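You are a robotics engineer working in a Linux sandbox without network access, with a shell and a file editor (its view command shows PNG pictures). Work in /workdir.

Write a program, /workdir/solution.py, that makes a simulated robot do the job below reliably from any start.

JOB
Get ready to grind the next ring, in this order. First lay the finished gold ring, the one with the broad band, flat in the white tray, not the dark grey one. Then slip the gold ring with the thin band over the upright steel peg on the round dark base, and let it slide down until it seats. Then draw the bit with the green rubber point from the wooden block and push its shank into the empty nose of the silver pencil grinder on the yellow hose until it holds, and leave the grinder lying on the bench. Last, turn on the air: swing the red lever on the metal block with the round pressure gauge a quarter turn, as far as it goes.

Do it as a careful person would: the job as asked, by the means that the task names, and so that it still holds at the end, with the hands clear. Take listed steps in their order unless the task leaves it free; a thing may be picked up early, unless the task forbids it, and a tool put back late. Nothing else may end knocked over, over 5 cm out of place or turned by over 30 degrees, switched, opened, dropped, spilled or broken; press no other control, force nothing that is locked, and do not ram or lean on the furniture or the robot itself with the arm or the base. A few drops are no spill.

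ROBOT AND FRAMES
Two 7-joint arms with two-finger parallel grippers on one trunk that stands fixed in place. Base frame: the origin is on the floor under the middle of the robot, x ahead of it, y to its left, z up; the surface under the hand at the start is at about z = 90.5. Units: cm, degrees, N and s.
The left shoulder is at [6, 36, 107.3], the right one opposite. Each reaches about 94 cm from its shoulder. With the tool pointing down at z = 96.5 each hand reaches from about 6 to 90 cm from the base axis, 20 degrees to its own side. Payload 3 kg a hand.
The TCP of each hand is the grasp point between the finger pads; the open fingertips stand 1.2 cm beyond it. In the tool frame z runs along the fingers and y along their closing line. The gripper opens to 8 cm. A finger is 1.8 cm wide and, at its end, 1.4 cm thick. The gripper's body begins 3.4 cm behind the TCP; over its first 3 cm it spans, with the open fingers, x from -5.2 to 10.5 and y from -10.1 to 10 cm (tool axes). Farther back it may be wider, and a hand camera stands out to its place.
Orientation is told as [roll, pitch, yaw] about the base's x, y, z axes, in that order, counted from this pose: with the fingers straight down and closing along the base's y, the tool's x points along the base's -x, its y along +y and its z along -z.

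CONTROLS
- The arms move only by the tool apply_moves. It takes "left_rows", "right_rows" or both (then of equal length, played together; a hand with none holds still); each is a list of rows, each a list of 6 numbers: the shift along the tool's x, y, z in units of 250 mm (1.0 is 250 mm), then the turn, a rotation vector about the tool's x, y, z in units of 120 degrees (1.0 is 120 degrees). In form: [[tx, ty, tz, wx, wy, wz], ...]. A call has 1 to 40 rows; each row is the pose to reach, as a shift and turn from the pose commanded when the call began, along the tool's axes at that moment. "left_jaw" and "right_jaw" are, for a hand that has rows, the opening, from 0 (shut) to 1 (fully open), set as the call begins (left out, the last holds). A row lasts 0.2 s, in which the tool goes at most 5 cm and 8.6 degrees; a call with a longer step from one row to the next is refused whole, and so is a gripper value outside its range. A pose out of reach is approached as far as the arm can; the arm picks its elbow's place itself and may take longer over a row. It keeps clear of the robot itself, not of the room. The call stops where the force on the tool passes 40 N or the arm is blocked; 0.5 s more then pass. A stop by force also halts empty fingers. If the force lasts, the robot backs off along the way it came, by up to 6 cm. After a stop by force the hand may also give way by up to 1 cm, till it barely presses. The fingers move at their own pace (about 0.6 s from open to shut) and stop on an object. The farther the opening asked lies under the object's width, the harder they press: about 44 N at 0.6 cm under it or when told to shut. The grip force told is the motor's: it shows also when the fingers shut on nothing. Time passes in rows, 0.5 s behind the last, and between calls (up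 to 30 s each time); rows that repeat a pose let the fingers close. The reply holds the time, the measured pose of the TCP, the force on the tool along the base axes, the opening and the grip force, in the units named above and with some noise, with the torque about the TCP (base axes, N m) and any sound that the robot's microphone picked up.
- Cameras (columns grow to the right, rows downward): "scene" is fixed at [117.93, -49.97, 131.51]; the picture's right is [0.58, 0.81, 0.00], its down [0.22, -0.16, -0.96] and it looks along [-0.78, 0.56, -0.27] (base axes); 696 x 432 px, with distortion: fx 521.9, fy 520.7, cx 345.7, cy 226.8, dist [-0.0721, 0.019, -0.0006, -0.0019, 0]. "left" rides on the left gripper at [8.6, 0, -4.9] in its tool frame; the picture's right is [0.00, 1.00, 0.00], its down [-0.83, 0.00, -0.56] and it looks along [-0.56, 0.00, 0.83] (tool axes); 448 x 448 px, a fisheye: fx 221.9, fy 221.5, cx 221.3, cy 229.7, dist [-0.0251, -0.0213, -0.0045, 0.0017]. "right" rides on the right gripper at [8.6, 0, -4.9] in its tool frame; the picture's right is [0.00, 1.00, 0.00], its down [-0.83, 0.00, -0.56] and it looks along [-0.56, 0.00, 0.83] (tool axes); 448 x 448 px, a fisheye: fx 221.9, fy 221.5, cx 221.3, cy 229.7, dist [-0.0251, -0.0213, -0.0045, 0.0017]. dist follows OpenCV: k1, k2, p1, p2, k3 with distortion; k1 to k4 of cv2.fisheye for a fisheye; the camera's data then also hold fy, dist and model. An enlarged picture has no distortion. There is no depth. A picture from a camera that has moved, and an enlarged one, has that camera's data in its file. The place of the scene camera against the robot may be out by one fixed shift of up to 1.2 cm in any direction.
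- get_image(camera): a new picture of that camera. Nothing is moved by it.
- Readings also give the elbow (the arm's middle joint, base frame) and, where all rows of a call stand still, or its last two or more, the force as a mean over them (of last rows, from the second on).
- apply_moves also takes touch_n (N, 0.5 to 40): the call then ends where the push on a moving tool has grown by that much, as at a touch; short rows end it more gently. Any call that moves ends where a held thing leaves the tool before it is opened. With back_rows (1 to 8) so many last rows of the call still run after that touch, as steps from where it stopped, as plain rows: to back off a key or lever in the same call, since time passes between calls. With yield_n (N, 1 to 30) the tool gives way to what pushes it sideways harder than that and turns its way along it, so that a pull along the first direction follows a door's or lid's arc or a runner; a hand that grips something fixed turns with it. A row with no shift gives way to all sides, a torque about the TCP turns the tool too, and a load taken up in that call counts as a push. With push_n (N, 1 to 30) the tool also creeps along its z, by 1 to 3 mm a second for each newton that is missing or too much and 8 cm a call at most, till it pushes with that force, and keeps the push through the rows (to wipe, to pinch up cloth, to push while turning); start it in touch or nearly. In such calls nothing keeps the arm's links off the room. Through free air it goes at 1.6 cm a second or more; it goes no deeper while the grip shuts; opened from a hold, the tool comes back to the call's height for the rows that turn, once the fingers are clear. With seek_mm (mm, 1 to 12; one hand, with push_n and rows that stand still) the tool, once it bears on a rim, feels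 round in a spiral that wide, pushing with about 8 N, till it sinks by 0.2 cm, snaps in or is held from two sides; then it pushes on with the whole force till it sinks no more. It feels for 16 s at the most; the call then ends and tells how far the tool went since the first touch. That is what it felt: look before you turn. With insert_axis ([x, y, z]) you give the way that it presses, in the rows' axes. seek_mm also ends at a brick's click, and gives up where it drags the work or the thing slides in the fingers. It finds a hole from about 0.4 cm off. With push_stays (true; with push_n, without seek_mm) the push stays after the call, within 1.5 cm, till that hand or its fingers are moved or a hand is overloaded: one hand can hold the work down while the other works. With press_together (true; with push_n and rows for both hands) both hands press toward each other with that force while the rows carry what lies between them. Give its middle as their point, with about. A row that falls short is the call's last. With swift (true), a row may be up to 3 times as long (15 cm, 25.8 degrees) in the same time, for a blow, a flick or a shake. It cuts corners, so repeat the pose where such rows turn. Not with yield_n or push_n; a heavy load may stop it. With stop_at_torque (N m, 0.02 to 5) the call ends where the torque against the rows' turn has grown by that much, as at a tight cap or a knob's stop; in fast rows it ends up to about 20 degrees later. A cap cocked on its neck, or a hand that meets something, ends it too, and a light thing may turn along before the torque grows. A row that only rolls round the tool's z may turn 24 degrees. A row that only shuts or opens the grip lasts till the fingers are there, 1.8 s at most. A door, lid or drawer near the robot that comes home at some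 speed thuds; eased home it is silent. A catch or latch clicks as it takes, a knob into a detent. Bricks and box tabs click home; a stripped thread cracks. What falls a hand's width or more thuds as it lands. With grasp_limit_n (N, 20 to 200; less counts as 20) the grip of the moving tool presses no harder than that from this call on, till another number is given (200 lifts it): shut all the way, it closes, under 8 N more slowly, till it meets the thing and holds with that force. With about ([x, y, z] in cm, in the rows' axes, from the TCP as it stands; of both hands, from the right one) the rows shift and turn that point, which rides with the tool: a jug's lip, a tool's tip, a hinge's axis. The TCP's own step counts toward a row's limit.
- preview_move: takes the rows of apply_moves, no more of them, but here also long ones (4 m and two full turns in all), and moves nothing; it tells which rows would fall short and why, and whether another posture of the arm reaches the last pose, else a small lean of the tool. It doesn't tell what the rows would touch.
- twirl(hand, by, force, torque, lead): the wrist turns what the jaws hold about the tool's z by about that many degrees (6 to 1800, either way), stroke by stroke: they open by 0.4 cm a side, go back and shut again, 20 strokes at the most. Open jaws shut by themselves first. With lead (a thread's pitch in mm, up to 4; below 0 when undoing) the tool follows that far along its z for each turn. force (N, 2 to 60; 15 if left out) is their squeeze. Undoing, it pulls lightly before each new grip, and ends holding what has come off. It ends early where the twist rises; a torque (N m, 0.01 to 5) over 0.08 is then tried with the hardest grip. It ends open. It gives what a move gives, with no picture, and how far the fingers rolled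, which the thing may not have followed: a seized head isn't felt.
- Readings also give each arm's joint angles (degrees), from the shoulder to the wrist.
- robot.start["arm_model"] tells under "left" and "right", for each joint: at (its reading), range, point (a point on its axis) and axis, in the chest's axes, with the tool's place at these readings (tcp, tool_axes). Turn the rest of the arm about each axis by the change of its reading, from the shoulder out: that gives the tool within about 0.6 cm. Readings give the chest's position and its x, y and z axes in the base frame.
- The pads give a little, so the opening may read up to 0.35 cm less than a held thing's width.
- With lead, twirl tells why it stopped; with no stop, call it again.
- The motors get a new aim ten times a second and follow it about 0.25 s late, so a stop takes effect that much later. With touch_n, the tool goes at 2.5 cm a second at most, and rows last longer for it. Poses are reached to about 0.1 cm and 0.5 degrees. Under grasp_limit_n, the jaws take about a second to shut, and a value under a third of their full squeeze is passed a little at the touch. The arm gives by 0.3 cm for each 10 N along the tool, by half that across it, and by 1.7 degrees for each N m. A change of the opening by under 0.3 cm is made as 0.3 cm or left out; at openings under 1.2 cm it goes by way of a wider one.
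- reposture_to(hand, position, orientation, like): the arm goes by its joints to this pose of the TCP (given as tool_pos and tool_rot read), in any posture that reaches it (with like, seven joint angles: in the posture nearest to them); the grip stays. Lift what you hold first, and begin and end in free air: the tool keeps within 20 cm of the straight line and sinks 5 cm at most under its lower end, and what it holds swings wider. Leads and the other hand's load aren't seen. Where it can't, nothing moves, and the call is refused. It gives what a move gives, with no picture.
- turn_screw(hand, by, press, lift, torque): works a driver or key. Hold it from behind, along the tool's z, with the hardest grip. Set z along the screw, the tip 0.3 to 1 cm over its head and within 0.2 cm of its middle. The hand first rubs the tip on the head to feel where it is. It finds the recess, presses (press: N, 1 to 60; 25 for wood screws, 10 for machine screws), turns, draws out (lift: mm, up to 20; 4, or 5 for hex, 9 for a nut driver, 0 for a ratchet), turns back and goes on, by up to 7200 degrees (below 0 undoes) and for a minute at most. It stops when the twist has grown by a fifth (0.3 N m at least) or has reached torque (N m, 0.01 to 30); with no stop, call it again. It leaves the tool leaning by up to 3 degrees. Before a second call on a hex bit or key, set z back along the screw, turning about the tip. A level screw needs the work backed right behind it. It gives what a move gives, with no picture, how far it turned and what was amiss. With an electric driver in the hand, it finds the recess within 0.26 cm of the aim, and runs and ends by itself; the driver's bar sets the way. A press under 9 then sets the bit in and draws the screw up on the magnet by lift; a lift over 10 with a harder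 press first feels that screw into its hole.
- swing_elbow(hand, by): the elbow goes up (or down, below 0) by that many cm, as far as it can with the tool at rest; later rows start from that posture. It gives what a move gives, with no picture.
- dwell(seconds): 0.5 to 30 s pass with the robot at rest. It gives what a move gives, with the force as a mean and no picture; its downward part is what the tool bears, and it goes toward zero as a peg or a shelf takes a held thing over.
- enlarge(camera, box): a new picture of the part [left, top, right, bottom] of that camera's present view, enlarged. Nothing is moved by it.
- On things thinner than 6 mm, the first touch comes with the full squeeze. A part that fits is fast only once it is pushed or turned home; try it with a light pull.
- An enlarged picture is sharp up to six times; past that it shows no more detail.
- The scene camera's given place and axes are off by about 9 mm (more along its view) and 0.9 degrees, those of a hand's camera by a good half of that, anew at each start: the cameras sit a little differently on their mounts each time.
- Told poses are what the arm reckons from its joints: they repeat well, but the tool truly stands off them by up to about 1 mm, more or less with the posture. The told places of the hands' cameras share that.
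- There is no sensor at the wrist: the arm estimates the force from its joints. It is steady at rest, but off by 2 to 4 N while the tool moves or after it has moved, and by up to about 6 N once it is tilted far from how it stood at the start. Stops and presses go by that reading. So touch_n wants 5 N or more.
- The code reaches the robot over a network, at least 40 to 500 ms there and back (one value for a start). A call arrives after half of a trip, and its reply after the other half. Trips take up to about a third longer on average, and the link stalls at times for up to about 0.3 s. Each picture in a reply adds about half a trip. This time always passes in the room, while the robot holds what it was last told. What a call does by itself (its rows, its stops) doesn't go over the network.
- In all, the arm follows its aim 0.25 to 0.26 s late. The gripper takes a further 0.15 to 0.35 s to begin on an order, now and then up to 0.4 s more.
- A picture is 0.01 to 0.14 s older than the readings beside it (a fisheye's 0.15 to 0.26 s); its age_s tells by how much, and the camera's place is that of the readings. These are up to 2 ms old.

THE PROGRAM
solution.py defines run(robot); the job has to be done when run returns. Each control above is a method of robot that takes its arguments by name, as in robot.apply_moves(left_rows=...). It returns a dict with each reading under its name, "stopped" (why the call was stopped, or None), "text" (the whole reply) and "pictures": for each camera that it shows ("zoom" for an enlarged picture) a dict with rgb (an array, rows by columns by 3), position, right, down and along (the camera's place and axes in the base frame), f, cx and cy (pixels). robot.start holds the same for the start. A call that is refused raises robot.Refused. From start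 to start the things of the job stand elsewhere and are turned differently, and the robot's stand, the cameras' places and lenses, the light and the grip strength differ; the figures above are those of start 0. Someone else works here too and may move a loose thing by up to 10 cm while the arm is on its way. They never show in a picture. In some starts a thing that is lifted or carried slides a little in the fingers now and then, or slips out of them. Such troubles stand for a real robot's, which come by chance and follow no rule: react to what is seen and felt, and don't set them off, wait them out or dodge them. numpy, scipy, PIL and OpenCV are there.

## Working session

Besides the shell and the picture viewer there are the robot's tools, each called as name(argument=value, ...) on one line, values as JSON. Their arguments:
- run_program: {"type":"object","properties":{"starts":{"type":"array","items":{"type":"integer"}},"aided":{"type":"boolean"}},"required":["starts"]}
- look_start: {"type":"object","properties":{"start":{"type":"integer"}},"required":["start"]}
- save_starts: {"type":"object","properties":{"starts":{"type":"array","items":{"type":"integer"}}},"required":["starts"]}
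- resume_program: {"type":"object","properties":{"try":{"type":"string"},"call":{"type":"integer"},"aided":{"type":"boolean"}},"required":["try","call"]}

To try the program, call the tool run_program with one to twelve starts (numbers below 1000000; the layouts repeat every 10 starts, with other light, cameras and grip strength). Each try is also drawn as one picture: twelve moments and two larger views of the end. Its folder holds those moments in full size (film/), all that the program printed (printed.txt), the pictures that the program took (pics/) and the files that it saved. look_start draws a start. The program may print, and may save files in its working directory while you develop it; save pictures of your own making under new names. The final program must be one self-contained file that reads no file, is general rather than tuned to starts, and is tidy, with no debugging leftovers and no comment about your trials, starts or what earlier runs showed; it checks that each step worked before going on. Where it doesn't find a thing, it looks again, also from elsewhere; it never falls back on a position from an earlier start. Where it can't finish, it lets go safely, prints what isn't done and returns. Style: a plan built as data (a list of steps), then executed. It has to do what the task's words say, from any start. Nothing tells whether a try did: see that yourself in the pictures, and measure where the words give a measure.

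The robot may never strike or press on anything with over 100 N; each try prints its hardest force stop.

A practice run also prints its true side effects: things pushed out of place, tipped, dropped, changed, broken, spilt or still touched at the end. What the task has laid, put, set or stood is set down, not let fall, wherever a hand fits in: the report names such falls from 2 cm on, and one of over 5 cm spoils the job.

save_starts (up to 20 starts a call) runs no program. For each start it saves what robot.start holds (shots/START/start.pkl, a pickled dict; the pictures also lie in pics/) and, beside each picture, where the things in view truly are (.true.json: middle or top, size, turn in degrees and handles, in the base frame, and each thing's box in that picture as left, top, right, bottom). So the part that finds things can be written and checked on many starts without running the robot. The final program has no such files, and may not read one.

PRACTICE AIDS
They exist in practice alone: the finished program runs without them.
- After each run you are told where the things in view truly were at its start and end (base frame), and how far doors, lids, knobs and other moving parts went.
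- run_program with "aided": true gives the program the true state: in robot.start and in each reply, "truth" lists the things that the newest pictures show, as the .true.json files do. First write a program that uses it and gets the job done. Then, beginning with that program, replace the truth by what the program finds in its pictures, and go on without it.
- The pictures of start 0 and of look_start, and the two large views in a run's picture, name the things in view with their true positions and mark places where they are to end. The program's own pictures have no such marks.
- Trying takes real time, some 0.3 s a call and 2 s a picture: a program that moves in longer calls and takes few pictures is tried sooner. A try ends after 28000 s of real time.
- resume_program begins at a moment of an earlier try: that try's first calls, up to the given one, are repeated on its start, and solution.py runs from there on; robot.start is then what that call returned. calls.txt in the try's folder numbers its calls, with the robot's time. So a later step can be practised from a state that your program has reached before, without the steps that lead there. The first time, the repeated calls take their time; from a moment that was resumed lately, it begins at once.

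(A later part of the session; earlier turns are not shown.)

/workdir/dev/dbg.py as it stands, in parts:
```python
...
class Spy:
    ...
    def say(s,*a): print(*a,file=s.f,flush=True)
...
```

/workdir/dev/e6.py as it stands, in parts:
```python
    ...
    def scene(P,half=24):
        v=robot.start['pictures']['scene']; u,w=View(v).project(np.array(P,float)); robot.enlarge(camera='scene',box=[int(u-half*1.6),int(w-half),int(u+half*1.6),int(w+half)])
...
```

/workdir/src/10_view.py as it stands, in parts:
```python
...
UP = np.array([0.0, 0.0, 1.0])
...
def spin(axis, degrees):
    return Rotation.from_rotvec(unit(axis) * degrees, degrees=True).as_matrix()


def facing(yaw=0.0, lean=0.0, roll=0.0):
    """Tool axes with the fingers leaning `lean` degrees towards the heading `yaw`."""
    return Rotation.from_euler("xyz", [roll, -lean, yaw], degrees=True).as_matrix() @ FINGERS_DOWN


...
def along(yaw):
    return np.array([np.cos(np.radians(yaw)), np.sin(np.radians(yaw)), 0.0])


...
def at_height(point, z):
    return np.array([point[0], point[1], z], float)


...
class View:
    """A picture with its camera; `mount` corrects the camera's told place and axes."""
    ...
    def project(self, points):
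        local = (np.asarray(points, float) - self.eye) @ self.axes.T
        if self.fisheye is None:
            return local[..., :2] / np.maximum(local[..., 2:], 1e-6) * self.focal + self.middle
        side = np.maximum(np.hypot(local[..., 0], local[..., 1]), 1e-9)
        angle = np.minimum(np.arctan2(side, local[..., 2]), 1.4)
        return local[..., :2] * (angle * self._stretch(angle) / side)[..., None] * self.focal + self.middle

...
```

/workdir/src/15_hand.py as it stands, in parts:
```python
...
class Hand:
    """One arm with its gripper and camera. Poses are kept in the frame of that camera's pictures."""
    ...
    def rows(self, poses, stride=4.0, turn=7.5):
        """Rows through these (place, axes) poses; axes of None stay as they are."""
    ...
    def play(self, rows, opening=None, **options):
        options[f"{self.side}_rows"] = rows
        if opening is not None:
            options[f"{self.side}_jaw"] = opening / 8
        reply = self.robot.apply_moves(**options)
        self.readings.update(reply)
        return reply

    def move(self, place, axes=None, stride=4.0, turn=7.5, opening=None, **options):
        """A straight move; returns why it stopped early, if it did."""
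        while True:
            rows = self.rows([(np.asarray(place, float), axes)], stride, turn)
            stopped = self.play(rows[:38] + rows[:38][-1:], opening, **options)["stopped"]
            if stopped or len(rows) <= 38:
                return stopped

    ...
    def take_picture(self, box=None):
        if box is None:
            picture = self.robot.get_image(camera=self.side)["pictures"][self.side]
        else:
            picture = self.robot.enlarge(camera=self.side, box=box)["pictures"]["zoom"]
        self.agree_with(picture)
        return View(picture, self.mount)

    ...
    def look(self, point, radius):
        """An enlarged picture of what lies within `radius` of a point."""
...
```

```bash
cd /workdir; for f in src/*.py dev/dbg.py dev/mk.sh dev/mont.py dev/e6.py; do echo "=== $f"; cat $f; done
```

```text
=== src/00_head.py
import cv2
import numpy as np
from scipy.optimize import least_squares, minimize
from scipy.spatial.transform import Rotation

BENCH_Z = 90.5

=== src/10_view.py
# ---------------------------------------------------------------- geometry

UP = np.array([0.0, 0.0, 1.0])
FINGERS_DOWN = np.diag([-1.0, 1.0, -1.0])


def unit(v):
    v = np.asarray(v, float)
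    return v / np.linalg.norm(v, axis=-1, keepdims=True)


def spin(axis, degrees):
    return Rotation.from_rotvec(unit(axis) * degrees, degrees=True).as_matrix()


def facing(yaw=0.0, lean=0.0, roll=0.0):
    """Tool axes with the fingers leaning `lean` degrees towards the heading `yaw`."""
    return Rotation.from_euler("xyz", [roll, -lean, yaw], degrees=True).as_matrix() @ FINGERS_DOWN


def heading(v):
    return float(np.degrees(np.arctan2(v[1], v[0])))


def along(yaw):
    return np.array([np.cos(np.radians(yaw)), np.sin(np.radians(yaw)), 0.0])


def wrap(degrees, period=360.0):
    return (degrees + period / 2) % period - period / 2


def angle_between(a, b):
    return float(np.degrees(np.arccos(np.clip(unit(a) @ unit(b), -1, 1))))


def across(axis):
    """Two unit vectors square to `axis` and to each other."""
    a = unit(np.cross(axis, UP if abs(axis[2]) < 0.9 else [1.0, 0.0, 0.0]))
    return a, np.cross(axis, a)


def at_height(point, z):
    return np.array([point[0], point[1], z], float)


def apart(a, b):
    """Distance on the bench's plan."""
    return float(np.hypot(a[0] - b[0], a[1] - b[1]))


# ---------------------------------------------------------------- pictures

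class View:
    """A picture with its camera; `mount` corrects the camera's told place and axes."""

    def __init__(self, picture, mount=None):
        self.picture = picture
        self.rgb = picture["rgb"]
        self.focal = np.array([picture["f"], picture.get("fy", picture["f"])], float)
        self.middle = np.array([picture["cx"], picture["cy"]], float)
        self.fisheye = picture["dist"] if picture.get("model") == "fisheye" else None
        told = np.array([picture[k] for k in ("right", "down", "along")], float)
        mount = np.zeros(6) if mount is None else mount
        self.eye = np.array(picture["position"], float) + mount[:3] @ told
        self.axes = Rotation.from_rotvec(mount[3:], degrees=True).as_matrix() @ told

    def _stretch(self, angle):
        return np.polyval([*self.fisheye[::-1], 1.0], angle * angle)

    def project(self, points):
        local = (np.asarray(points, float) - self.eye) @ self.axes.T
        if self.fisheye is None:
            return local[..., :2] / np.maximum(local[..., 2:], 1e-6) * self.focal + self.middle
        side = np.maximum(np.hypot(local[..., 0], local[..., 1]), 1e-9)
        angle = np.minimum(np.arctan2(side, local[..., 2]), 1.4)
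        return local[..., :2] * (angle * self._stretch(angle) / side)[..., None] * self.focal + self.middle

    def rays(self, pixels):
        flat = (np.asarray(pixels, float) - self.middle) / self.focal
        if self.fisheye is None:
            return unit(np.concatenate([flat, np.ones_like(flat[..., :1])], -1) @ self.axes)
        bent = np.maximum(np.linalg.norm(flat, axis=-1, keepdims=True), 1e-9)
        angle = bent
        for _ in range(10):
            angle = bent / self._stretch(angle)
        return np.concatenate([flat * np.sin(angle) / bent, np.cos(angle)], -1) @ self.axes

    def on_level(self, pixels, z):
        """Where the rays through these pixels meet the level plane at height z."""
        rays = self.rays(pixels)
        return self.eye + rays * (z - self.eye[2]) / np.minimum(rays[..., 2:], -1e-3)

    def shows(self, pixels, margin=2):
        """Whether pixels lie in the picture; in a whole fisheye, also clear of the hand's own parts."""
        u, v = pixels[..., 0], pixels[..., 1]
        rows, columns = self.rgb.shape[:2]
        inside = (u >= margin) & (u < columns - margin) & (v >= margin) & (v < rows - margin)
        if self.fisheye is not None:
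            radius = np.linalg.norm((pixels - self.middle) / self.focal, axis=-1)
            inside &= (radius < 0.97) & (v < self.middle[1] + 0.2 * self.focal[1])
        return inside

    def sample(self, points):
        """Colours at an array of points in the room, and which of them the picture shows."""
        pixels = self.project(points).astype(np.float32)
        colours = cv2.remap(self.rgb, pixels[..., 0], pixels[..., 1], cv2.INTER_CUBIC, borderMode=cv2.BORDER_REPLICATE)
        return colours, self.shows(pixels)


class Plan:
    """A level grid at height z, on which pictures are laid out as if seen from straight above."""

    def __init__(self, middle, half, cell, z):
        self.cell, self.z = cell, z
        half = np.broadcast_to(half, 2)
        self.corner = np.array(middle[:2], float) - half
        self.shape = tuple(int(round(2 * h / cell)) + 1 for h in half)
        rows, columns = np.indices(self.shape)
        self.points = self.point(np.stack([columns, rows], -1))

    def point(self, pixels):
        xy = self.corner + np.asarray(pixels, float)[..., ::-1] * self.cell
        return np.concatenate([xy, np.full_like(xy[..., :1], self.z)], -1)

    def pixel(self, points):
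        return ((np.asarray(points, float)[..., :2] - self.corner) / self.cell)[..., ::-1]

    def draw(self, view):
        return view.sample(self.points)


def blur(image, sigma):
    return cv2.GaussianBlur(np.asarray(image, np.float32), (0, 0), sigma)


def disc(radius):
    size = 2 * int(round(radius)) + 1
    return cv2.getStructuringElement(cv2.MORPH_ELLIPSE, (size, size))


def shrunk(mask, radius):
    return cv2.erode(mask.astype(np.uint8), disc(radius), borderValue=0) > 0


def grown(mask, radius):
    return cv2.dilate(mask.astype(np.uint8), disc(radius)) > 0


def log_grey(rgb):
    return np.log(rgb.astype(np.float32).mean(-1) + 12)


=== src/15_hand.py
# ---------------------------------------------------------------- the hands

CAMERA_PLACE = np.array([8.6, 0.0, -4.9])
CAMERA_AXES = np.array([[0.0, 1.0, 0.0], [-0.827, 0.0, -0.5622], [-0.5622, 0.0, 0.827]])


class Setback(Exception):
    """A step didn't work out this time."""


class Hand:
    """One arm with its gripper and camera. Poses are kept in the frame of that camera's pictures."""

    def __init__(self, robot, side, readings):
        self.robot, self.side, self.readings = robot, side, readings
        self.lens = robot.start["pictures"][side]
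        self.mount = np.zeros(6)
        self.agree_with(self.lens)

    def reading(self, name):
        return np.array(self.readings[f"{self.side}_{name}"], float)

    def told_axes(self):
        return Rotation.from_euler("xyz", self.reading("tool_rot"), degrees=True).as_matrix() @ FINGERS_DOWN

    def agree_with(self, picture):
        told = View(picture)
        axes = Rotation.from_matrix(told.axes.T @ CAMERA_AXES).as_matrix()
        self.shift = told.eye - axes @ CAMERA_PLACE - self.reading("tool_pos")
        self.twist = axes @ self.told_axes().T

    @property
    def place(self):
        return self.reading("tool_pos") + self.shift

    @property
    def axes(self):
        return self.twist @ self.told_axes()

    @property
    def width(self):
        return float(self.reading("width"))

    @property
    def force(self):
        return self.reading("wrist_force")

    def to_tool(self, points):
        return (np.asarray(points, float) - self.place) @ self.axes

    def from_tool(self, points):
        return self.place + np.asarray(points, float) @ self.axes.T

    def rows(self, poses, stride=4.0, turn=7.5):
        """Rows through these (place, axes) poses; axes of None stay as they are."""
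        rows, place, axes = [], self.place, self.axes
        for goal, goal_axes in poses:
            goal_axes = axes if goal_axes is None else goal_axes
            swing = Rotation.from_matrix(axes.T @ goal_axes).as_rotvec(degrees=True)
            count = int(max(1, np.ceil(np.linalg.norm(goal - place) / stride), np.ceil(np.linalg.norm(swing) / turn)))
            for part in np.arange(1, count + 1) / count:
                turned = Rotation.from_matrix(self.axes.T @ axes) * Rotation.from_rotvec(swing * part, degrees=True)
                shift = self.to_tool(place + (goal - place) * part)
                rows.append([*(shift / 25).tolist(), *(turned.as_rotvec(degrees=True) / 120).tolist()])
            place, axes = np.asarray(goal, float), goal_axes
        return rows

    def play(self, rows, opening=None, **options):
        options[f"{self.side}_rows"] = rows
        if opening is not None:
            options[f"{self.side}_jaw"] = opening / 8
        reply = self.robot.apply_moves(**options)
        self.readings.update(reply)
        return reply

    def move(self, place, axes=None, stride=4.0, turn=7.5, opening=None, **options):
        """A straight move; returns why it stopped early, if it did."""
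        while True:
            rows = self.rows([(np.asarray(place, float), axes)], stride, turn)
            stopped = self.play(rows[:38] + rows[:38][-1:], opening, **options)["stopped"]
            if stopped or len(rows) <= 38:
                return stopped

    def grip(self, opening, **options):
        self.play([[0.0] * 6] * 3, opening, **options)

    def take_picture(self, box=None):
        if box is None:
            picture = self.robot.get_image(camera=self.side)["pictures"][self.side]
        else:
            picture = self.robot.enlarge(camera=self.side, box=box)["pictures"]["zoom"]
        self.agree_with(picture)
        return View(picture, self.mount)

    def camera(self, place=None, axes=None):
        """The whole fisheye's geometry with the tool at this pose."""
        place, axes = (self.place, self.axes) if place is None else (place, axes)
        right, down, ahead = CAMERA_AXES @ axes.T
        return View({**self.lens, "position": place + axes @ CAMERA_PLACE, "right": right, "down": down, "along": ahead},
                    self.mount)

    def look(self, point, radius):
        """An enlarged picture of what lies within `radius` of a point."""
        camera = self.camera()
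        size = camera.rgb.shape[0]
        half = int(np.clip(camera.focal[0] * np.arctan2(radius, np.linalg.norm(point - camera.eye)), 24, 125))
        u, v = np.clip(np.round(camera.project(point)), half, size - half).astype(int).tolist()
        return self.take_picture([u - half, v - half, u + half, v + half])


=== src/20_calib.py
# ---------------------------------------------------------------- where a hand's camera really sits

def texture(plan, view):
    colours, shown = plan.draw(view)
    grey = log_grey(colours)
    return np.clip(blur(grey, 1.0) - blur(grey, 6.0), -0.12, 0.12), shown


def matched_marks(plan, views, reach):
    """Marks on the bench that several views share: rows of (mark, view, pixel column, pixel row)."""
    half = 14
    layers = [texture(plan, view) for view in views]
    usable = [shrunk(shown, half + reach + 2) for _, shown in layers]
    rows, mark = [], 0
    for first, (layer, _) in enumerate(layers):
        corners = cv2.goodFeaturesToTrack(layer, 120, 0.003, 14, mask=usable[first].astype(np.uint8), blockSize=11)
        for u, v in ([] if corners is None else corners[:, 0].astype(int)):
            patch = layer[v - half:v + half + 1, u - half:u + half + 1]
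            seen = [(first, np.array([u, v], float))]
            for other, (image, _) in enumerate(layers):
                wide = half + reach
                window = image[max(v - wide, 0):v + wide + 1, max(u - wide, 0):u + wide + 1]
                if other == first or not usable[other][v, u] or window.shape != (2 * wide + 1,) * 2:
                    continue
                score = cv2.matchTemplate(window, patch, cv2.TM_CCOEFF_NORMED)
                j, i = np.unravel_index(score.argmax(), score.shape)
                if score[j, i] > 0.8 and 0 < i < 2 * reach and 0 < j < 2 * reach:
                    offset = [i + peak_offset(score[j, i - 1:i + 2]), j + peak_offset(score[j - 1:j + 2, i])]
                    seen.append((other, np.array([u, v]) + offset - reach))
            if len(seen) > 2:
                rows += [(mark, k, *views[k].project(plan.point(pixel))) for k, pixel in seen]
                mark += 1
    return np.array(rows).reshape(-1, 4)


def peak_offset(three):
    bend = three[0] - 2 * three[1] + three[2]
    return 0.5 * (three[0] - three[2]) / bend if bend < 0 else 0.0


def fit_mount(pictures, middle):
    """The camera's shift and turn on its mount, and the bench's height, that make all pictures agree."""
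    guess = np.r_[np.zeros(6), BENCH_Z]
    prior, spread = guess.copy(), np.array([0.5, 0.5, 0.5, 0.6, 0.6, 0.6, 0.3])
    for reach in (20, 6):
        plan = Plan(middle, 26.0, 0.1, guess[6])
        rows = matched_marks(plan, [View(p, guess[:6]) for p in pictures], reach)
        if len(rows) < 60:
            return None
        marks, owners = rows[:, 0].astype(int), rows[:, 1].astype(int)
        counts = np.bincount(marks)

        def misses(x):
            spots = np.zeros((len(rows), 2))
            for k, picture in enumerate(pictures):
                spots[owners == k] = View(picture, x[:6]).on_level(rows[owners == k, 2:], x[6])[:, :2]
            means = np.stack([np.bincount(marks, spots[:, i]) / counts for i in (0, 1)], -1)
            return np.r_[(spots - means[marks]).ravel() / 0.03, (x - prior) / spread]

        for scale in (10.0, 3.0, 1.0):
            guess = least_squares(misses, guess, loss="cauchy", f_scale=scale).x
    return guess[:6], float(guess[6]), float(np.median(np.abs(misses(guess))) * 0.03)


=== dev/dbg.py
import pickle
class Spy:
    """dev only: records calls and replies"""
    def __init__(s,robot): s._r=robot; s.start=robot.start; s.Refused=robot.Refused; s.log=[('start',{},robot.start)]; s.truth={}; s.f=open('dbg.txt','w'); s._t(robot.start)
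    def _t(s,rep):
        for t in rep.get('truth') or []: s.truth[t['name']+('.top' if 'top' in t else '')]=t
    def __getattr__(s,n):
        def call(**kw):
            rep=getattr(s._r,n)(**kw); s.log.append((n,kw,rep)); s._t(rep)
            if n not in('get_image','enlarge','preview_move'):
                hs=[h for h in('left','right') if h+'_rows' in kw or kw.get('hand')==h] or ['left','right']
                s.say(len(s.log)-1,n,{k:(v if 'rows' not in k or k=='back_rows' else len(v)) for k,v in kw.items()},*[f"{rep[h+'_tool_pos']} {rep[h+'_tool_rot']} F{rep[h+'_wrist_force']} w{rep[h+'_width']} g{rep[h+'_gripper_force']}" for h in hs],rep['stopped'] or '',rep.get('heard',''),'t',rep['time_s'])
            else: s.say(len(s.log)-1,n,kw if n!='preview_move' else rep['text'][:300])
            return rep
        return call
    def say(s,*a): print(*a,file=s.f,flush=True)
    def save(s): pickle.dump(s.log,open('log.pkl','wb'))
def run(robot):
    spy=Spy(robot)
    if 'left' not in robot.start.get('pictures',{}) or 'right' not in robot.start.get('pictures',{}):
        st=dict(robot.start)
        if 'left_tool_pos' not in st: st.update(robot.dwell(seconds=0.5))
        st['pictures']={c:robot.get_image(camera=c)['pictures'][c] for c in ('left','right','scene')}; spy.start=st
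    np.set_printoptions(suppress=True,precision=3,linewidth=200)
    try: run0(spy)
    finally: spy.save()
=== dev/mk.sh
#!/bin/bash
# dev build: library + experiment + spy
cd /workdir; cat src/[0-8]*.py "$@" dev/dbg.py > solution.py
=== dev/mont.py
import sys, cv2, numpy as np, glob, os
def mont(files,out,cols=4,size=448):
    ims=[]
    for f in files:
        im=cv2.imread(f); s=size/max(im.shape[:2]); im=cv2.resize(im,None,fx=s,fy=s,interpolation=cv2.INTER_AREA if s<1 else cv2.INTER_CUBIC) if s!=1 else im
        im=cv2.copyMakeBorder(im,0,size-im.shape[0],0,size-im.shape[1],0)
        cv2.putText(im,os.path.basename(f)[:-4],(3,13),0,0.45,(0,255,255),1); ims.append(im)
    while len(ims)%cols: ims.append(np.zeros_like(ims[0]))
    cv2.imwrite(out,np.vstack([np.hstack(ims[i:i+cols]) for i in range(0,len(ims),cols)]))
if __name__=='__main__':
    mont(sys.argv[4:],sys.argv[1],int(sys.argv[2]),int(sys.argv[3]))
=== dev/e6.py
def run0(robot):
    rd=dict(robot.start); L=Hand(robot,'left',rd); R=Hand(robot,'right',rd); T=robot.truth; say=robot.say
    def scene(P,half=24):
        v=robot.start['pictures']['scene']; u,w=View(v).project(np.array(P,float)); robot.enlarge(camera='scene',box=[int(u-half*1.6),int(w-half),int(u+half*1.6),int(w+half)])
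    def rep(): r=T['rough ring']; say('  ring',r['centre'],r['tilt'],r['foot_top_z'],'peg',T['steel ring peg']['centre'],'tcp',L.place,L.force)
    L.look(L.place-UP*2,2.5); rep()
    off=np.array(T['steel ring peg.top']['top'])-T['rough ring']['centre']; t=L.place+[off[0],off[1],0]
    L.move(t); L.look(L.place-UP*2,2.5); rep()
    L.move(at_height(t,98.2),stride=.3,touch_n=6); L.look(L.place-UP,2); rep()
    L.grip(3); L.look(at_height(t,95),2); scene(at_height(t,95.5)); rep()
    L.grip(1.72); L.move(at_height(t,95.3),stride=.2,touch_n=10); L.look(at_height(t,95),2); rep()
    L.move(at_height(t,95.3),stride=.2,touch_n=20); L.look(at_height(t,95),2); rep()
    L.move(L.place+UP*.7); L.grip(3); L.move(at_height(t,101));L.look(at_height(t,95),2);scene(at_height(t,95.5)); rep()
```

```bash
cd /workdir; python3 dev/mont.py v/a.png 4 340 runs/009_start0/pics/0{41,44,46,47,51,53,58,59}_zoom.png
cat shots/0/pics/*scene*.true.json | head -c 5000
```

```text
{"time_s": 0.0, "things": [{"name": "broad cast ring", "centre": [56.2, 8.3, 90.8], "size": [2.1, 1.9, 0.6], "yaw": -55.0, "tilt": 0, "foot_top_z": [90.5, 91.1], "box": [402, 307, 414, 315]}, {"name": "white ring tray", "top": [50.7, 46.3, 90.8], "size": [11.6, 7.6], "yaw": 179.0}, {"name": "rough ring", "centre": [60.1, 21.9, 90.7], "size": [2.1, 1.9, 0.4], "yaw": -97.0, "tilt": 0, "foot_top_z": [90.5, 90.9], "box": [472, 296, 484, 302]}, {"name": "steel ring peg", "top": [48.2, -7.0, 94.4], "size": [2.2, 2.2], "yaw": 179.0}, {"name": "pencil air grinder", "centre": [62.5, -5.2, 91.5], "size": [1.6, 1.6, 15.0], "yaw": 79.0, "tilt": 88, "foot_top_z": [90.3, 92.6], "box": [340, 324, 403, 368]}, {"name": "red air cock", "centre": [69.0, -28.8, 96.7], "handles": [[69.0, -30.2, 96.8]], "moves": "turns", "axis": [0.0, 0.0, 1.0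], "pivot": [69.0, -27.0, 95.5], "now": 0.0, "shut_open": [0.0, 90.0], "box": [210, 375, 261, 400]}, {"name": "steel ring peg", "centre": [48.2, -7.0, 94.7], "size": [7.2, 7.2, 8.5], "yaw": 179.0, "tilt": 0, "foot_top_z": [90.5, 99.0], "box": [287, 272, 330, 329]}, {"name": "knurled throttle collar", "centre": [60.2, -5.1, 91.4], "handles": [[60.2, -5.1, 91.4]], "moves": "turns", "axis": [1.0, -0.04, 0.03], "pivot": [55.0, -4.9, 91.2], "now": 0.0, "shut_open": [0.0, 90.0], "box": [352, 332, 367, 348]}, {"name": "wooden ring stick", "centre": [66.8, 31.0, 91.6], "size": [20.0, 2.2, 2.2], "yaw": 94.0, "tilt": 9, "foot_top_z": [90.3, 92.8], "box": [503, 278, 568, 316]}, {"name": "yellow grinder hose", "centre": [71.6, -17.0, 91.9], "corners": [[53.3, -10.9, 90.8], [77.5, -25.4, 92.1], [81.7, -9.9, 91.1], [53.7, -5.1, 91.1]], "top_z": 96.2, "box": [272, 323, 442, 460]}, {"name": "cotton polishing mop", "centre": [71.0, -45.6, 102.0], "moves": "turns", "axis": [0.0, -1.0, 0.0], "pivot": [71.0, -45.5, 102.0], "now": 0.0, "shut_open": [0.0, 360.0]}, {"name": "red rouge bar", "centre": [75.0, 24.0, 91.6], "size": [7.5, 2.6, 2.2], "yaw": 100.0, "tilt": 0, "foot_top_z": [90.5, 92.7], "box": [539, 306, 573, 336]}]}
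```

View /workdir/v/a.png

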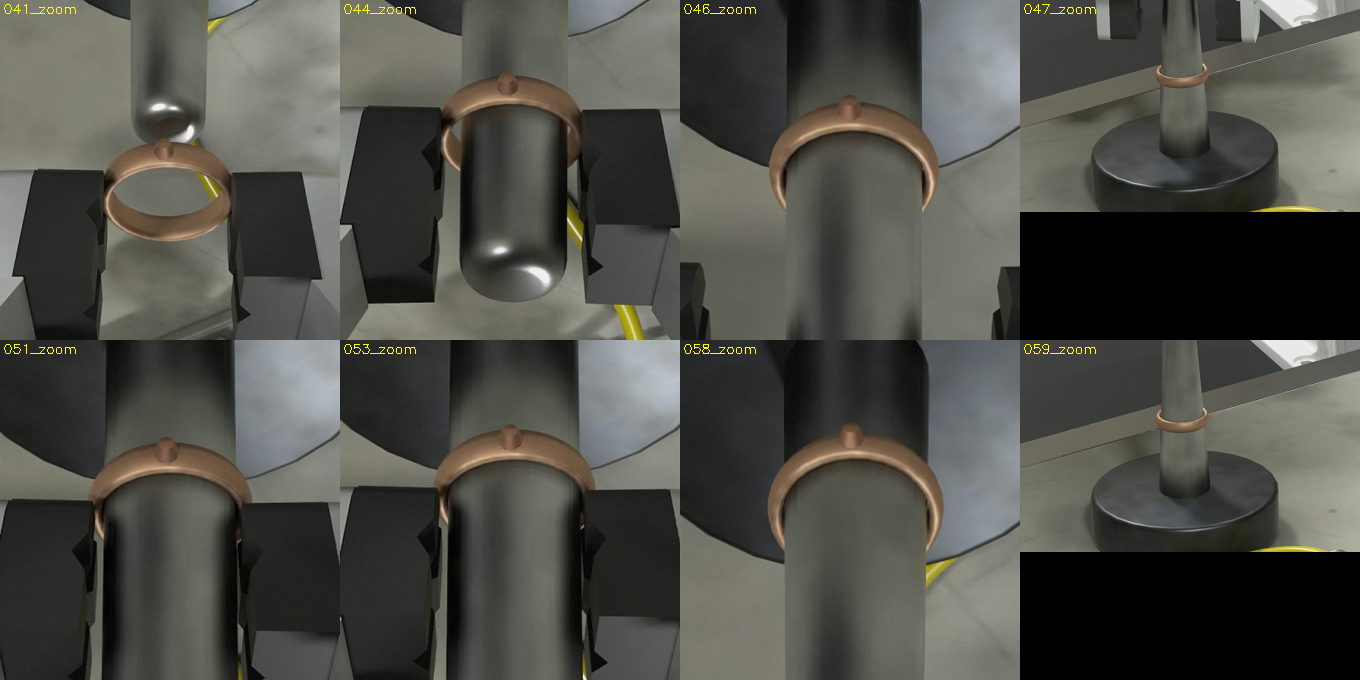

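View /workdir/start0/pics/000_scene.png

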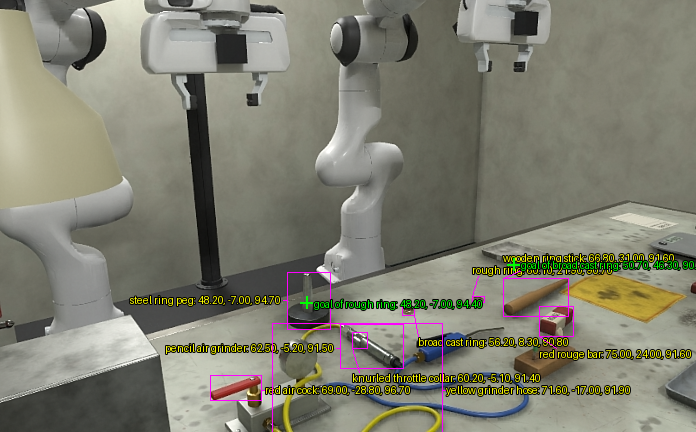

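```bash
cd /workdir; ls runs/003_start0/pics | grep png | tr '\n' ' '; cat runs/003_start0/calls.txt | head -70 | cut -c1-150; cat dev/e5.py | head -60; ls dev
```

```text
000_left.png 000_right.png 000_scene.png 002_right.png 003_zoom.png 004_zoom.png 008_right.png 009_zoom.png 011_left.png 012_zoom.png 013_zoom.png 017_left.png 018_zoom.png 022_left.png 023_zoom.png 025_left.png 026_zoom.png 030_left.png 031_zoom.png 033_zoom.png 034_zoom.png 035_zoom.png 036_zoom.png 037_zoom.png 038_zoom.png 1 2.3 s apply_moves
2 2.5 s get_image
3 3.0 s enlarge
4 3.4 s enlarge
5 4.9 s apply_moves
6 6.9 s apply_moves
7 7.1 s get_image
8 7.5 s enlarge
9 11.0 s apply_moves
10 11.3 s get_image
11 11.7 s enlarge
12 12.1 s enlarge
13 14.3 s apply_moves
14 15.5 s apply_moves
15 15.8 s get_image
16 16.1 s enlarge
17 19.4 s apply_moves
18 21.6 s apply_moves
19 21.9 s get_image
20 22.3 s enlarge
21 24.0 s apply_moves
22 24.3 s get_image
23 24.7 s enlarge
24 26.6 s apply_moves
25 29.0 s apply_moves
26 29.2 s get_image
27 29.7 s enlarge
28 30.1 s enlarge
29 30.5 s enlarge
30 30.9 s enlarge
31 31.3 s enlarge
32 31.7 s enlarge
33 32.1 s enlarge
def run0(robot):
    rd=dict(robot.start); L=Hand(robot,'left',rd); R=Hand(robot,'right',rd); T=robot.truth; say=robot.say
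    def scene(P,half=36):
        v=robot.start['pictures']['scene']; u,w=View(v).project(np.array(P,float)); robot.enlarge(camera='scene',box=[int(u-half*1.6),int(w-half),int(u+half*1.6),int(w+half)])
    R.move([55,-28,120])
    for name in ('broad cast ring','rough ring'):
        c=np.array(T[name]['centre']); A=facing(wrap(T[name]['yaw'],180)*0.8)
        L.move(at_height(c,103),A,opening=3.4); L.move(at_height(c,93.5)); L.look(c,2.5)
        L.move(at_height(c,91.2),stride=.25,touch_n=5); z=L.place[2]; say('touch',L.place); L.move(L.place+UP*.3); say('z',L.place)
        L.grip(0,grasp_limit_n=200); L.look(c,2); L.move(at_height(c,96),stride=1); L.look(L.place-UP,2); say(T[name],L.place)
        if name[0]=='b':
            t=np.array(T['white ring tray.top']['top']); L.move(at_height(t,96),stride=2); L.move(at_height(t,91.4),stride=.25,touch_n=5); say('touch',L.place)
            L.look(t,2); L.grip(3.4); L.move(at_height(t,100)); L.look(t,7); say(T[name])
        else:
            t=np.array(T['steel ring peg.top']['top']); L.move(at_height(c,102)); L.move(at_height(t,101.2),facing(-40),stride=2); L.look(L.place-UP*2,2.5); scene(L.place-UP*3); say(T[name])
            L.move(at_height(t,96.3),stride=.3,touch_n=6); L.look(L.place-UP,2.5); scene(L.place-UP*2); say(T[name],T['steel ring peg'])
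            L.grip(3.4); L.move(at_height(t,103)); L.look(t,3); scene(t); say(T[name],T['steel ring peg'])
    L.move([50,30,115],facing(0))
    c=np.array(T['red air cock']['pivot'])
    for p,A in (([-12,8,108],facing(0)),([-12,8,108],facing(-50)),([-10,0,107],facing(0,30)),([-4,12,110],facing(-80,10))):
        R.move(at_height(c,0)+p,A); R.take_picture(); R.look(c+[0,2,2],9)
cal004.pkl
dbg.py
e1.py
e2.py
e3.py
e4.py
e5.py
e6.py
lib0.py
mk.sh
mont.py
t2.py
t3.py
t_cal.py
```

```bash
cd /workdir; ls runs/008_start0/pics | grep png | tr '\n' ' '; f=$(ls runs/008_start0/pics/*.png | tail -8); python3 dev/mont.py v/a.png 4 400 $f
```

```text
000_left.png 000_right.png 000_scene.png 005_zoom.png 010_zoom.png 012_zoom.png 016_zoom.png 020_zoom.png 024_zoom.png 029_zoom.png 031_zoom.png 035_zoom.png 036_zoom.png 039_zoom.png 040_zoom.png 043_zoom.png 044_zoom.png 048_right.png 049_zoom.png 052_right.png 053_zoom.png 055_right.png 056_zoom.png 059_right.png 060_zoom.png 
```

View /workdir/v/a.png

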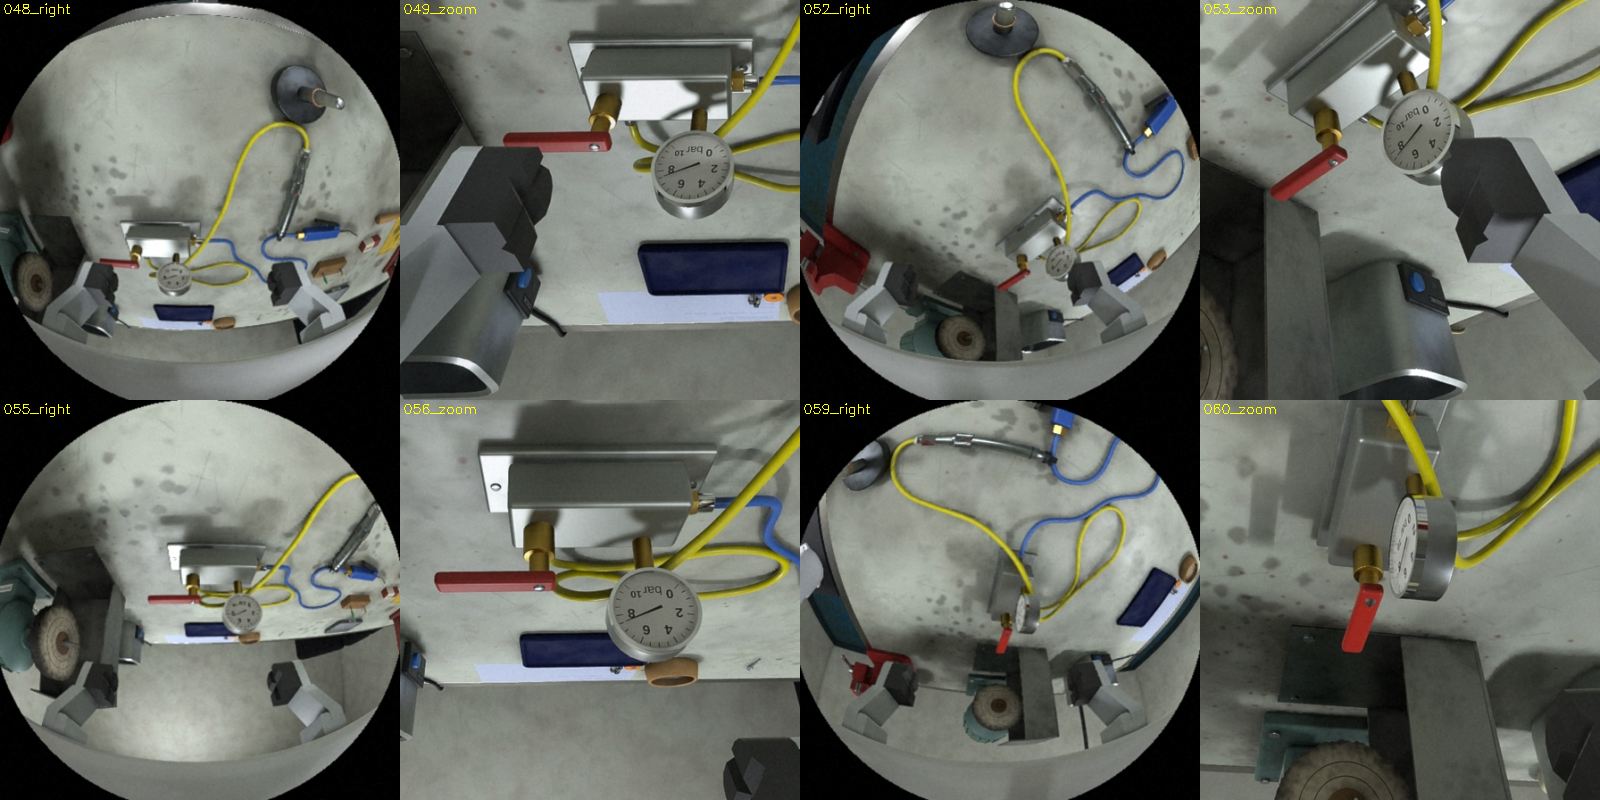

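```bash
cd /workdir; python3 - <<E
import cv2,numpy as np,glob,json
ims=[]
for s in (1,2,3,4,5,6):
    f=glob.glob(f'shots/{s}/pics/*scene.png')[0]; im=cv2.imread(f); cv2.putText(im,str(s),(5,20),0,.7,(0,255,255),2); ims.append(im)
    j=json.load(open(f[:-4]+'.json')); t=json.load(open(f[:-4]+'.true.json'))
    print(s,j['position'],[x['pivot'] for x in t['things'] if 'cock' in x['name']],[ (x['name'],x.get('centre'),x.get('size')) for x in t['things'] if 'lamp' in x['name']])
cv2.imwrite('v/a.png',np.vstack([np.hstack(ims[i:i+2]) for i in (0,2,4)]))
E
```

```text
1 [112.17, 60.75, 146.81] [[64.0, -22.0, 95.5]] []
2 [-0.04, 80.55, 133.97] [[74.0, -27.0, 95.5]] []
3 [25.8, -73.56, 129.41] [[69.0, -22.0, 95.5]] []
4 [125.75, 60.28, 140.14] [[69.0, -32.0, 95.5]] []
5 [124.92, -37.3, 133.41] [[69.0, -27.0, 95.5]] []
6 [40.77, -77.76, 140.73] [[69.0, -27.0, 95.5]] []
```

View /workdir/v/a.png

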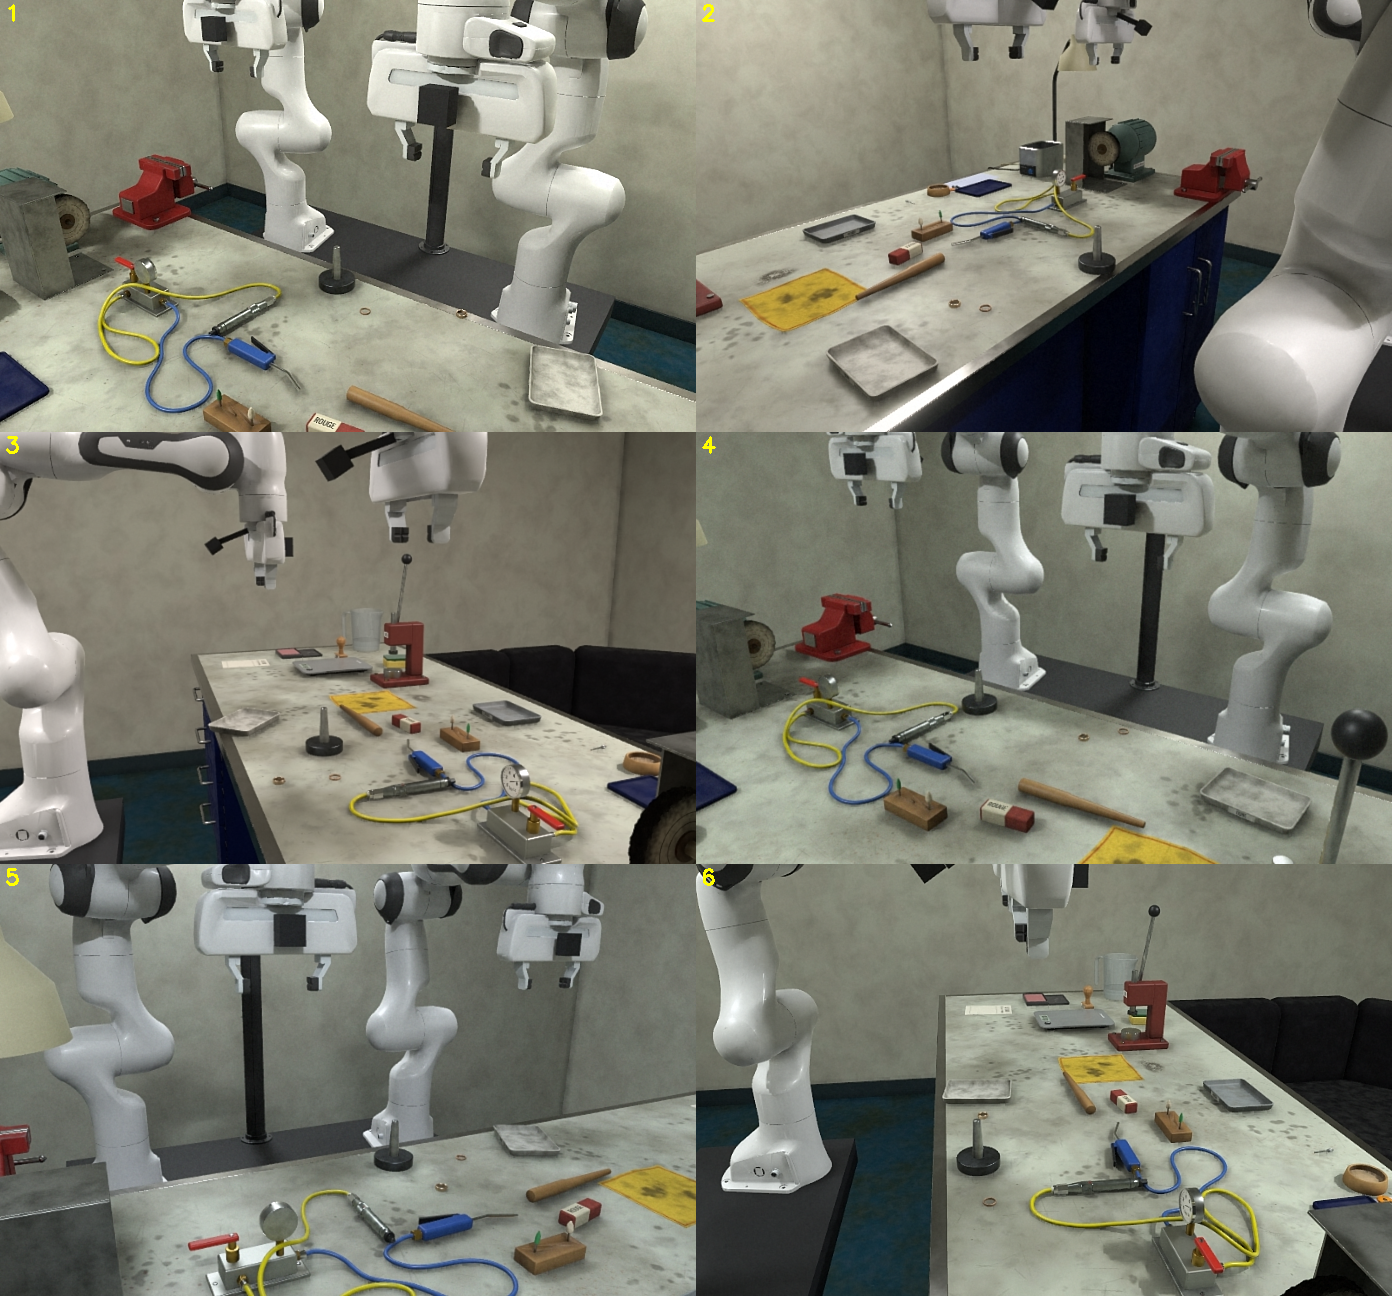

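```bash
cd /workdir; cat > /tmp/l.py <<E
import cv2,numpy as np,glob,json
from scipy.optimize import least_squares
piv={0:(69,-27),1:(64,-22),2:(74,-27),3:(69,-22),4:(69,-32),5:(69,-27),6:(69,-27)}
def ray(s,u,v):
    j=json.load(open(glob.glob(f'shots/{s}/pics/*scene.json')[0]))
    K=np.array([[j['f'],0,j['cx']],[0,j['fy'],j['cy']],[0,0,1]]); p=cv2.undistortPoints(np.array([[[u,v]]],float),K,np.array(j['dist']))[0,0]
    d=np.r_[p,1]@np.array([j['right'],j['down'],j['along']]); return np.array(j['position'])-[*piv[s],0],d/np.linalg.norm(d)
rs=[ray(2,401,68),ray(2,362,70),ray(5,72,176),ray(0,131,210),ray(1,13,118),ray(4,10,113)]
def f(x):
    o=[]
    for e,d in rs:
        t=(x[:2]-e[:2])@d[:2]/(d[:2]@d[:2]); p=e+t*d; o+=[np.linalg.norm(p[:2]-x[:2])-x[3],p[2]-x[2]]
    return o
r=least_squares(f,[15,-20,125,6]); print(r.x,np.round(r.fun,1))
def tri(rs):
    A=sum(np.eye(3)-np.outer(d,d) for e,d in rs); b=sum((np.eye(3)-np.outer(d,d))@e for e,d in rs); return np.linalg.solve(A,b).round(1)
print('hood top near corner',tri([ray(1,66,190),ray(4,62,178),ray(0,163,347),ray(5,88,298)]))
print('hood top far corner',tri([ray(1,34,210),ray(4,20,195),ray(5,110,335),ray(2,369,120)]))
E
python3 /tmp/l.py
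```

```text
[ 11.07391641 -20.36250297 124.58752389   5.90144478] [ 1.1  0.5 -1.2 -0.2  2.3  0.6 -0.2 -1.5 -1.  -0.7 -1.   1.3]
hood top near corner [  3.2 -12.1 111. ]
hood top far corner [  9.5 -11.9 110.6]
```

```bash
cd /workdir; cat > dev/e7.py <<E
def run0(robot):
    rd=dict(robot.start); L=Hand(robot,'left',rd); R=Hand(robot,'right',rd); T=robot.truth; say=robot.say
    def scene(P,half=60):
        v=robot.start['pictures']['scene']; u,w=View(v).project(np.array(P,float)); w=min(w,431-half); robot.enlarge(camera='scene',box=[int(u-half*1.6),int(w-half),int(u+half*1.6),int(w+half)])
    R.take_picture()
    c=np.array(T['red air cock']['pivot']); c[2]=96.8
    A=spin([0,1,0],-4)@spin([1,0,0],12)@facing(-90)
    def tcp(th,gap=0.):
        d=along(th-90); n=along(th)
        corner=c+4.2*d-(0.45+gap)*n
        return at_height(corner-np.array([1.4,.9,0]),96.1)-A[:,2]*1.25
    R.move(at_height(c+[-12,8,0],112),facing(-60)); R.move(tcp(0,.8)+[-3,0,9],A,opening=0); R.take_picture(); R.look(c+[0,-2,0],5)
    R.move(tcp(0,.8)+[0,0,3],stride=2); R.look(c+[0,-2,0],5)
    R.move(tcp(0,.8),stride=.5,touch_n=8); R.look(c+[0,-2,0],5); scene(c+UP*3)
    for a in (0,20,40,60,80):
        R.play(R.rows([(tcp(t),None) for t in (max(a-10,0),a,a)],stride=.4),touch_n=25); R.look(c,5); say(a,T['red air cock']['now'],R.force)
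    scene(c+UP*3)
    R.move(tcp(90,-.6),stride=.1,touch_n=10); R.look(c,5); say(T['red air cock']['now'],R.force,R.place-tcp(90))
    R.move(tcp(90,-.6),stride=.1,touch_n=8); R.look(c,5); say(T['red air cock']['now'],R.force,R.place-tcp(90))
    scene(c+UP*3)
    R.move(tcp(90,.6),stride=1); R.move(R.place+[-1,0,8]); R.look(c,6);say(T['red air cock']['now'],R.force)
    R.move(at_height(c+[-8,6,0],110),facing(-45));R.take_picture(); R.look(c,6)
E
dev/mk.sh dev/e7.py
```

```text
(no output)
```

run_program(starts=[1], aided=true)

```text
start 1: the program ran to its end; ended at 28 s after 32 calls; force stops 0; side effects: none; picture: runs/010_start1/film.png
truly, at the start (base frame, cm): broad cast ring middle [33.7, 30.2, 90.8], turned 93.0 degrees; white ring tray top [41.9, 50.5, 90.8], turned -162.0 degrees; rough ring middle [42.9, 15.4, 90.7], turned -112.0 degrees; steel ring peg top [38.4, 5.8, 94.4], turned -19.0 degrees; pencil air grinder middle [57.5, -0.2, 91.5], turned 80.0 degrees; red air cock middle [64.0, -23.7, 96.7], turned to 0.0 degrees (shut 0.0, open 90.0); wooden ring stick middle [61.8, 36.0, 91.6], turned 94.0 degrees; red rouge bar middle [70.0, 29.0, 91.6], turned 100.0 degrees; white felt bob middle [76.0, 20.0, 93.5], turned 90.0 degrees; yellow polishing cloth middle [70.2, 50.3, 90.6], its own corners [[79.0, 41.8, 90.6], [78.6, 58.6, 90.7], [61.9, 58.4, 90.8], [62.2, 41.7, 90.6]], 100% lying open; knurled throttle collar middle [55.2, -0.1, 91.4], turned to 0.0 degrees (shut 0.0, open 90.0); steel ring peg middle [38.4, 5.8, 94.7], turned -19.0 degrees; white ring tray middle [41.9, 50.5, 91.3], turned -162.0 degrees; press lever middle [86.6, 69.0, 115.8], turned to -0.0 degrees (shut 0.0, open 110.0); green rubber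 point middle [76.1, 14.1, 93.6], turned 90.0 degrees; yellow grinder hose middle [66.3, -11.8, 91.8]
truly, at the end (base frame, cm): broad cast ring middle [33.7, 30.2, 90.8], turned 93.0 degrees; white ring tray top [41.9, 50.5, 90.8], turned -162.0 degrees; rough ring middle [42.9, 15.4, 90.7], turned -112.0 degrees; steel ring peg top [38.4, 5.8, 94.4], turned -19.0 degrees; pencil air grinder middle [57.5, -0.2, 91.5], turned 80.0 degrees; red air cock middle [65.8, -22.0, 96.7], turned to 90.0 degrees (shut 0.0, open 90.0); yellow grinder hose middle [66.3, -11.8, 91.8]; knurled throttle collar middle [55.2, -0.1, 91.4], turned to 0.0 degrees (shut 0.0, open 90.0); cotton polishing mop middle [66.0, -40.5, 102.0], turned to 0.0 degrees (shut 0.0, open 360.0); blue blow gun hose middle [71.8, 0.2, 91.0]; blow gun trigger middle [62.2, 8.7, 91.4], turned to -0.0 degrees (shut 0.0, open 14.0); blue blow gun middle [64.6, 11.5, 91.4], turned 90.0 degrees; steel ring peg middle [38.4, 5.8, 94.7], turned -19.0 degrees; wooden ring stick middle [61.8, 36.0, 91.6], turned 94.0 degrees; red rouge bar middle [70.0, 29.0, 91.6], turned 100.0 degrees; green rubber point middle [76.1, 14.1, 93.6], turned 90.0 degrees
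truly, parts that move: red air cock turns from 0 (shut) to 90 (open) degrees: 0 at the start, 0 to 90 on the way, 90 at the end; knurled throttle collar turns from 0 (shut) to 90 (open) degrees: 0 at the start, 0 to 0 on the way, 0 at the end; press lever turns from 0 (shut) to 110 (open) degrees: -0 at the start, -0 to -0 on the way, -0 at the end; cotton polishing mop turns from 0 (shut) to 360 (open) degrees: 0 at the start, 0 to 0 on the way, 0 at the end; blow gun trigger turns from 0 (shut) to 14 (open) degrees: -0 at the start, -0 to -0 on the way, -0 at the end; vice jaw slides from 0 (shut) to 80 (open) mm: -0 at the start, -0 to -0 on the way, -0 at the end; blue cleaner button slides from 0 (shut) to 2 (open) mm: -0 at the start, -0 to -0 on the way, -0 at the end
```

```bash
cd /workdir; cut -c1-230 runs/010_start1/dbg.txt | grep -v enlarge; python3 dev/mont.py v/a.png 6 280 $(ls runs/010_start1/pics/*.png | tail -18)
```

```text
1 get_image {'camera': 'right'}
2 apply_moves {'right_rows': 10} [52.12, -14.11, 111.99] [-0.1, 0.0, -59.8] F[-1.3, 0.7, 0.8] w8.01 g0.2   t 2.7
3 apply_moves {'right_rows': 6, 'right_jaw': 0.0} [58.23, -27.37, 106.29] [4.3, 11.7, -89.3] F[-0.1, 0.1, -1.1] w0.0 g23.4   t 4.5
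4 get_image {'camera': 'right'}
6 apply_moves {'right_rows': 5} [61.3, -27.38, 100.3] [4.3, 11.6, -89.2] F[-0.5, 1.0, -0.5] w0.0 g24.2   t 6.4
8 apply_moves {'touch_n': 8, 'right_rows': 8} [61.28, -27.32, 97.22] [4.3, 11.6, -89.2] F[0.5, 0.7, -0.1] w0.0 g24.0   t 8.7
11 apply_moves {'touch_n': 25, 'right_rows': 5} [62.11, -27.38, 97.23] [4.3, 11.6, -89.2] F[-2.1, -1.0, -0.5] w0.0 g24.4   t 10.6
0 1.0 [-2.1 -1.  -0.5]
13 apply_moves {'touch_n': 25, 'right_rows': 5} [63.59, -27.3, 97.25] [4.3, 11.6, -89.2] F[-1.1, -1.1, -1.5] w0.0 g24.2   t 12.3
20 20.0 [-1.1 -1.1 -1.5]
15 apply_moves {'touch_n': 25, 'right_rows': 5} [64.94, -26.72, 97.24] [4.3, 11.6, -89.2] F[-0.5, -0.9, -0.8] w0.0 g24.5   t 14.0
40 39.0 [-0.5 -0.9 -0.8]
17 apply_moves {'touch_n': 25, 'right_rows': 5} [66.01, -25.71, 97.24] [4.4, 11.5, -89.3] F[0.7, -2.0, -1.0] w0.0 g24.1   t 15.8
60 58.5 [ 0.7 -2.  -1. ]
19 apply_moves {'touch_n': 25, 'right_rows': 5} [66.59, -24.28, 97.28] [4.4, 11.5, -89.2] F[1.5, -2.0, -0.9] w0.0 g24.3   t 17.5
80 79.2 [ 1.5 -2.  -0.9]
22 apply_moves {'touch_n': 10, 'right_rows': 14} [66.72, -23.56, 97.28] [4.3, 11.4, -89.5] F[-0.2, -0.4, 0.1] w0.0 g23.9 stopped in row 13 (right hand): the force on the tool changed by as much as was asked; the commanded pose now
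90.0 [-0.2 -0.4  0.1] [-0.031  0.053  0.034]
24 apply_moves {'touch_n': 8, 'right_rows': 7} [66.7, -23.56, 97.27] [4.3, 11.4, -89.5] F[-0.1, -0.2, 0.0] w0.0 g24.5 stopped in row 6 (right hand): the force on the tool changed by as much as was asked; the commanded pose now lie
90.0 [-0.1 -0.2  0. ] [-0.051  0.053  0.034]
27 apply_moves {'right_rows': 2} [66.73, -24.15, 97.28] [4.3, 11.4, -89.5] F[0.0, 2.5, 0.8] w0.0 g24.0   t 24.2
28 apply_moves {'right_rows': 4} [65.69, -24.2, 105.26] [4.3, 11.4, -89.5] F[-1.4, 1.6, -1.2] w0.0 g24.4   t 25.6
90.0 [-1.4  1.6 -1.2]
30 apply_moves {'right_rows': 8} [55.96, -16.02, 109.92] [0.5, -0.1, -45.1] F[-0.6, 2.0, 0.2] w0.0 g24.3   t 27.9
31 get_image {'camera': 'right'}
```

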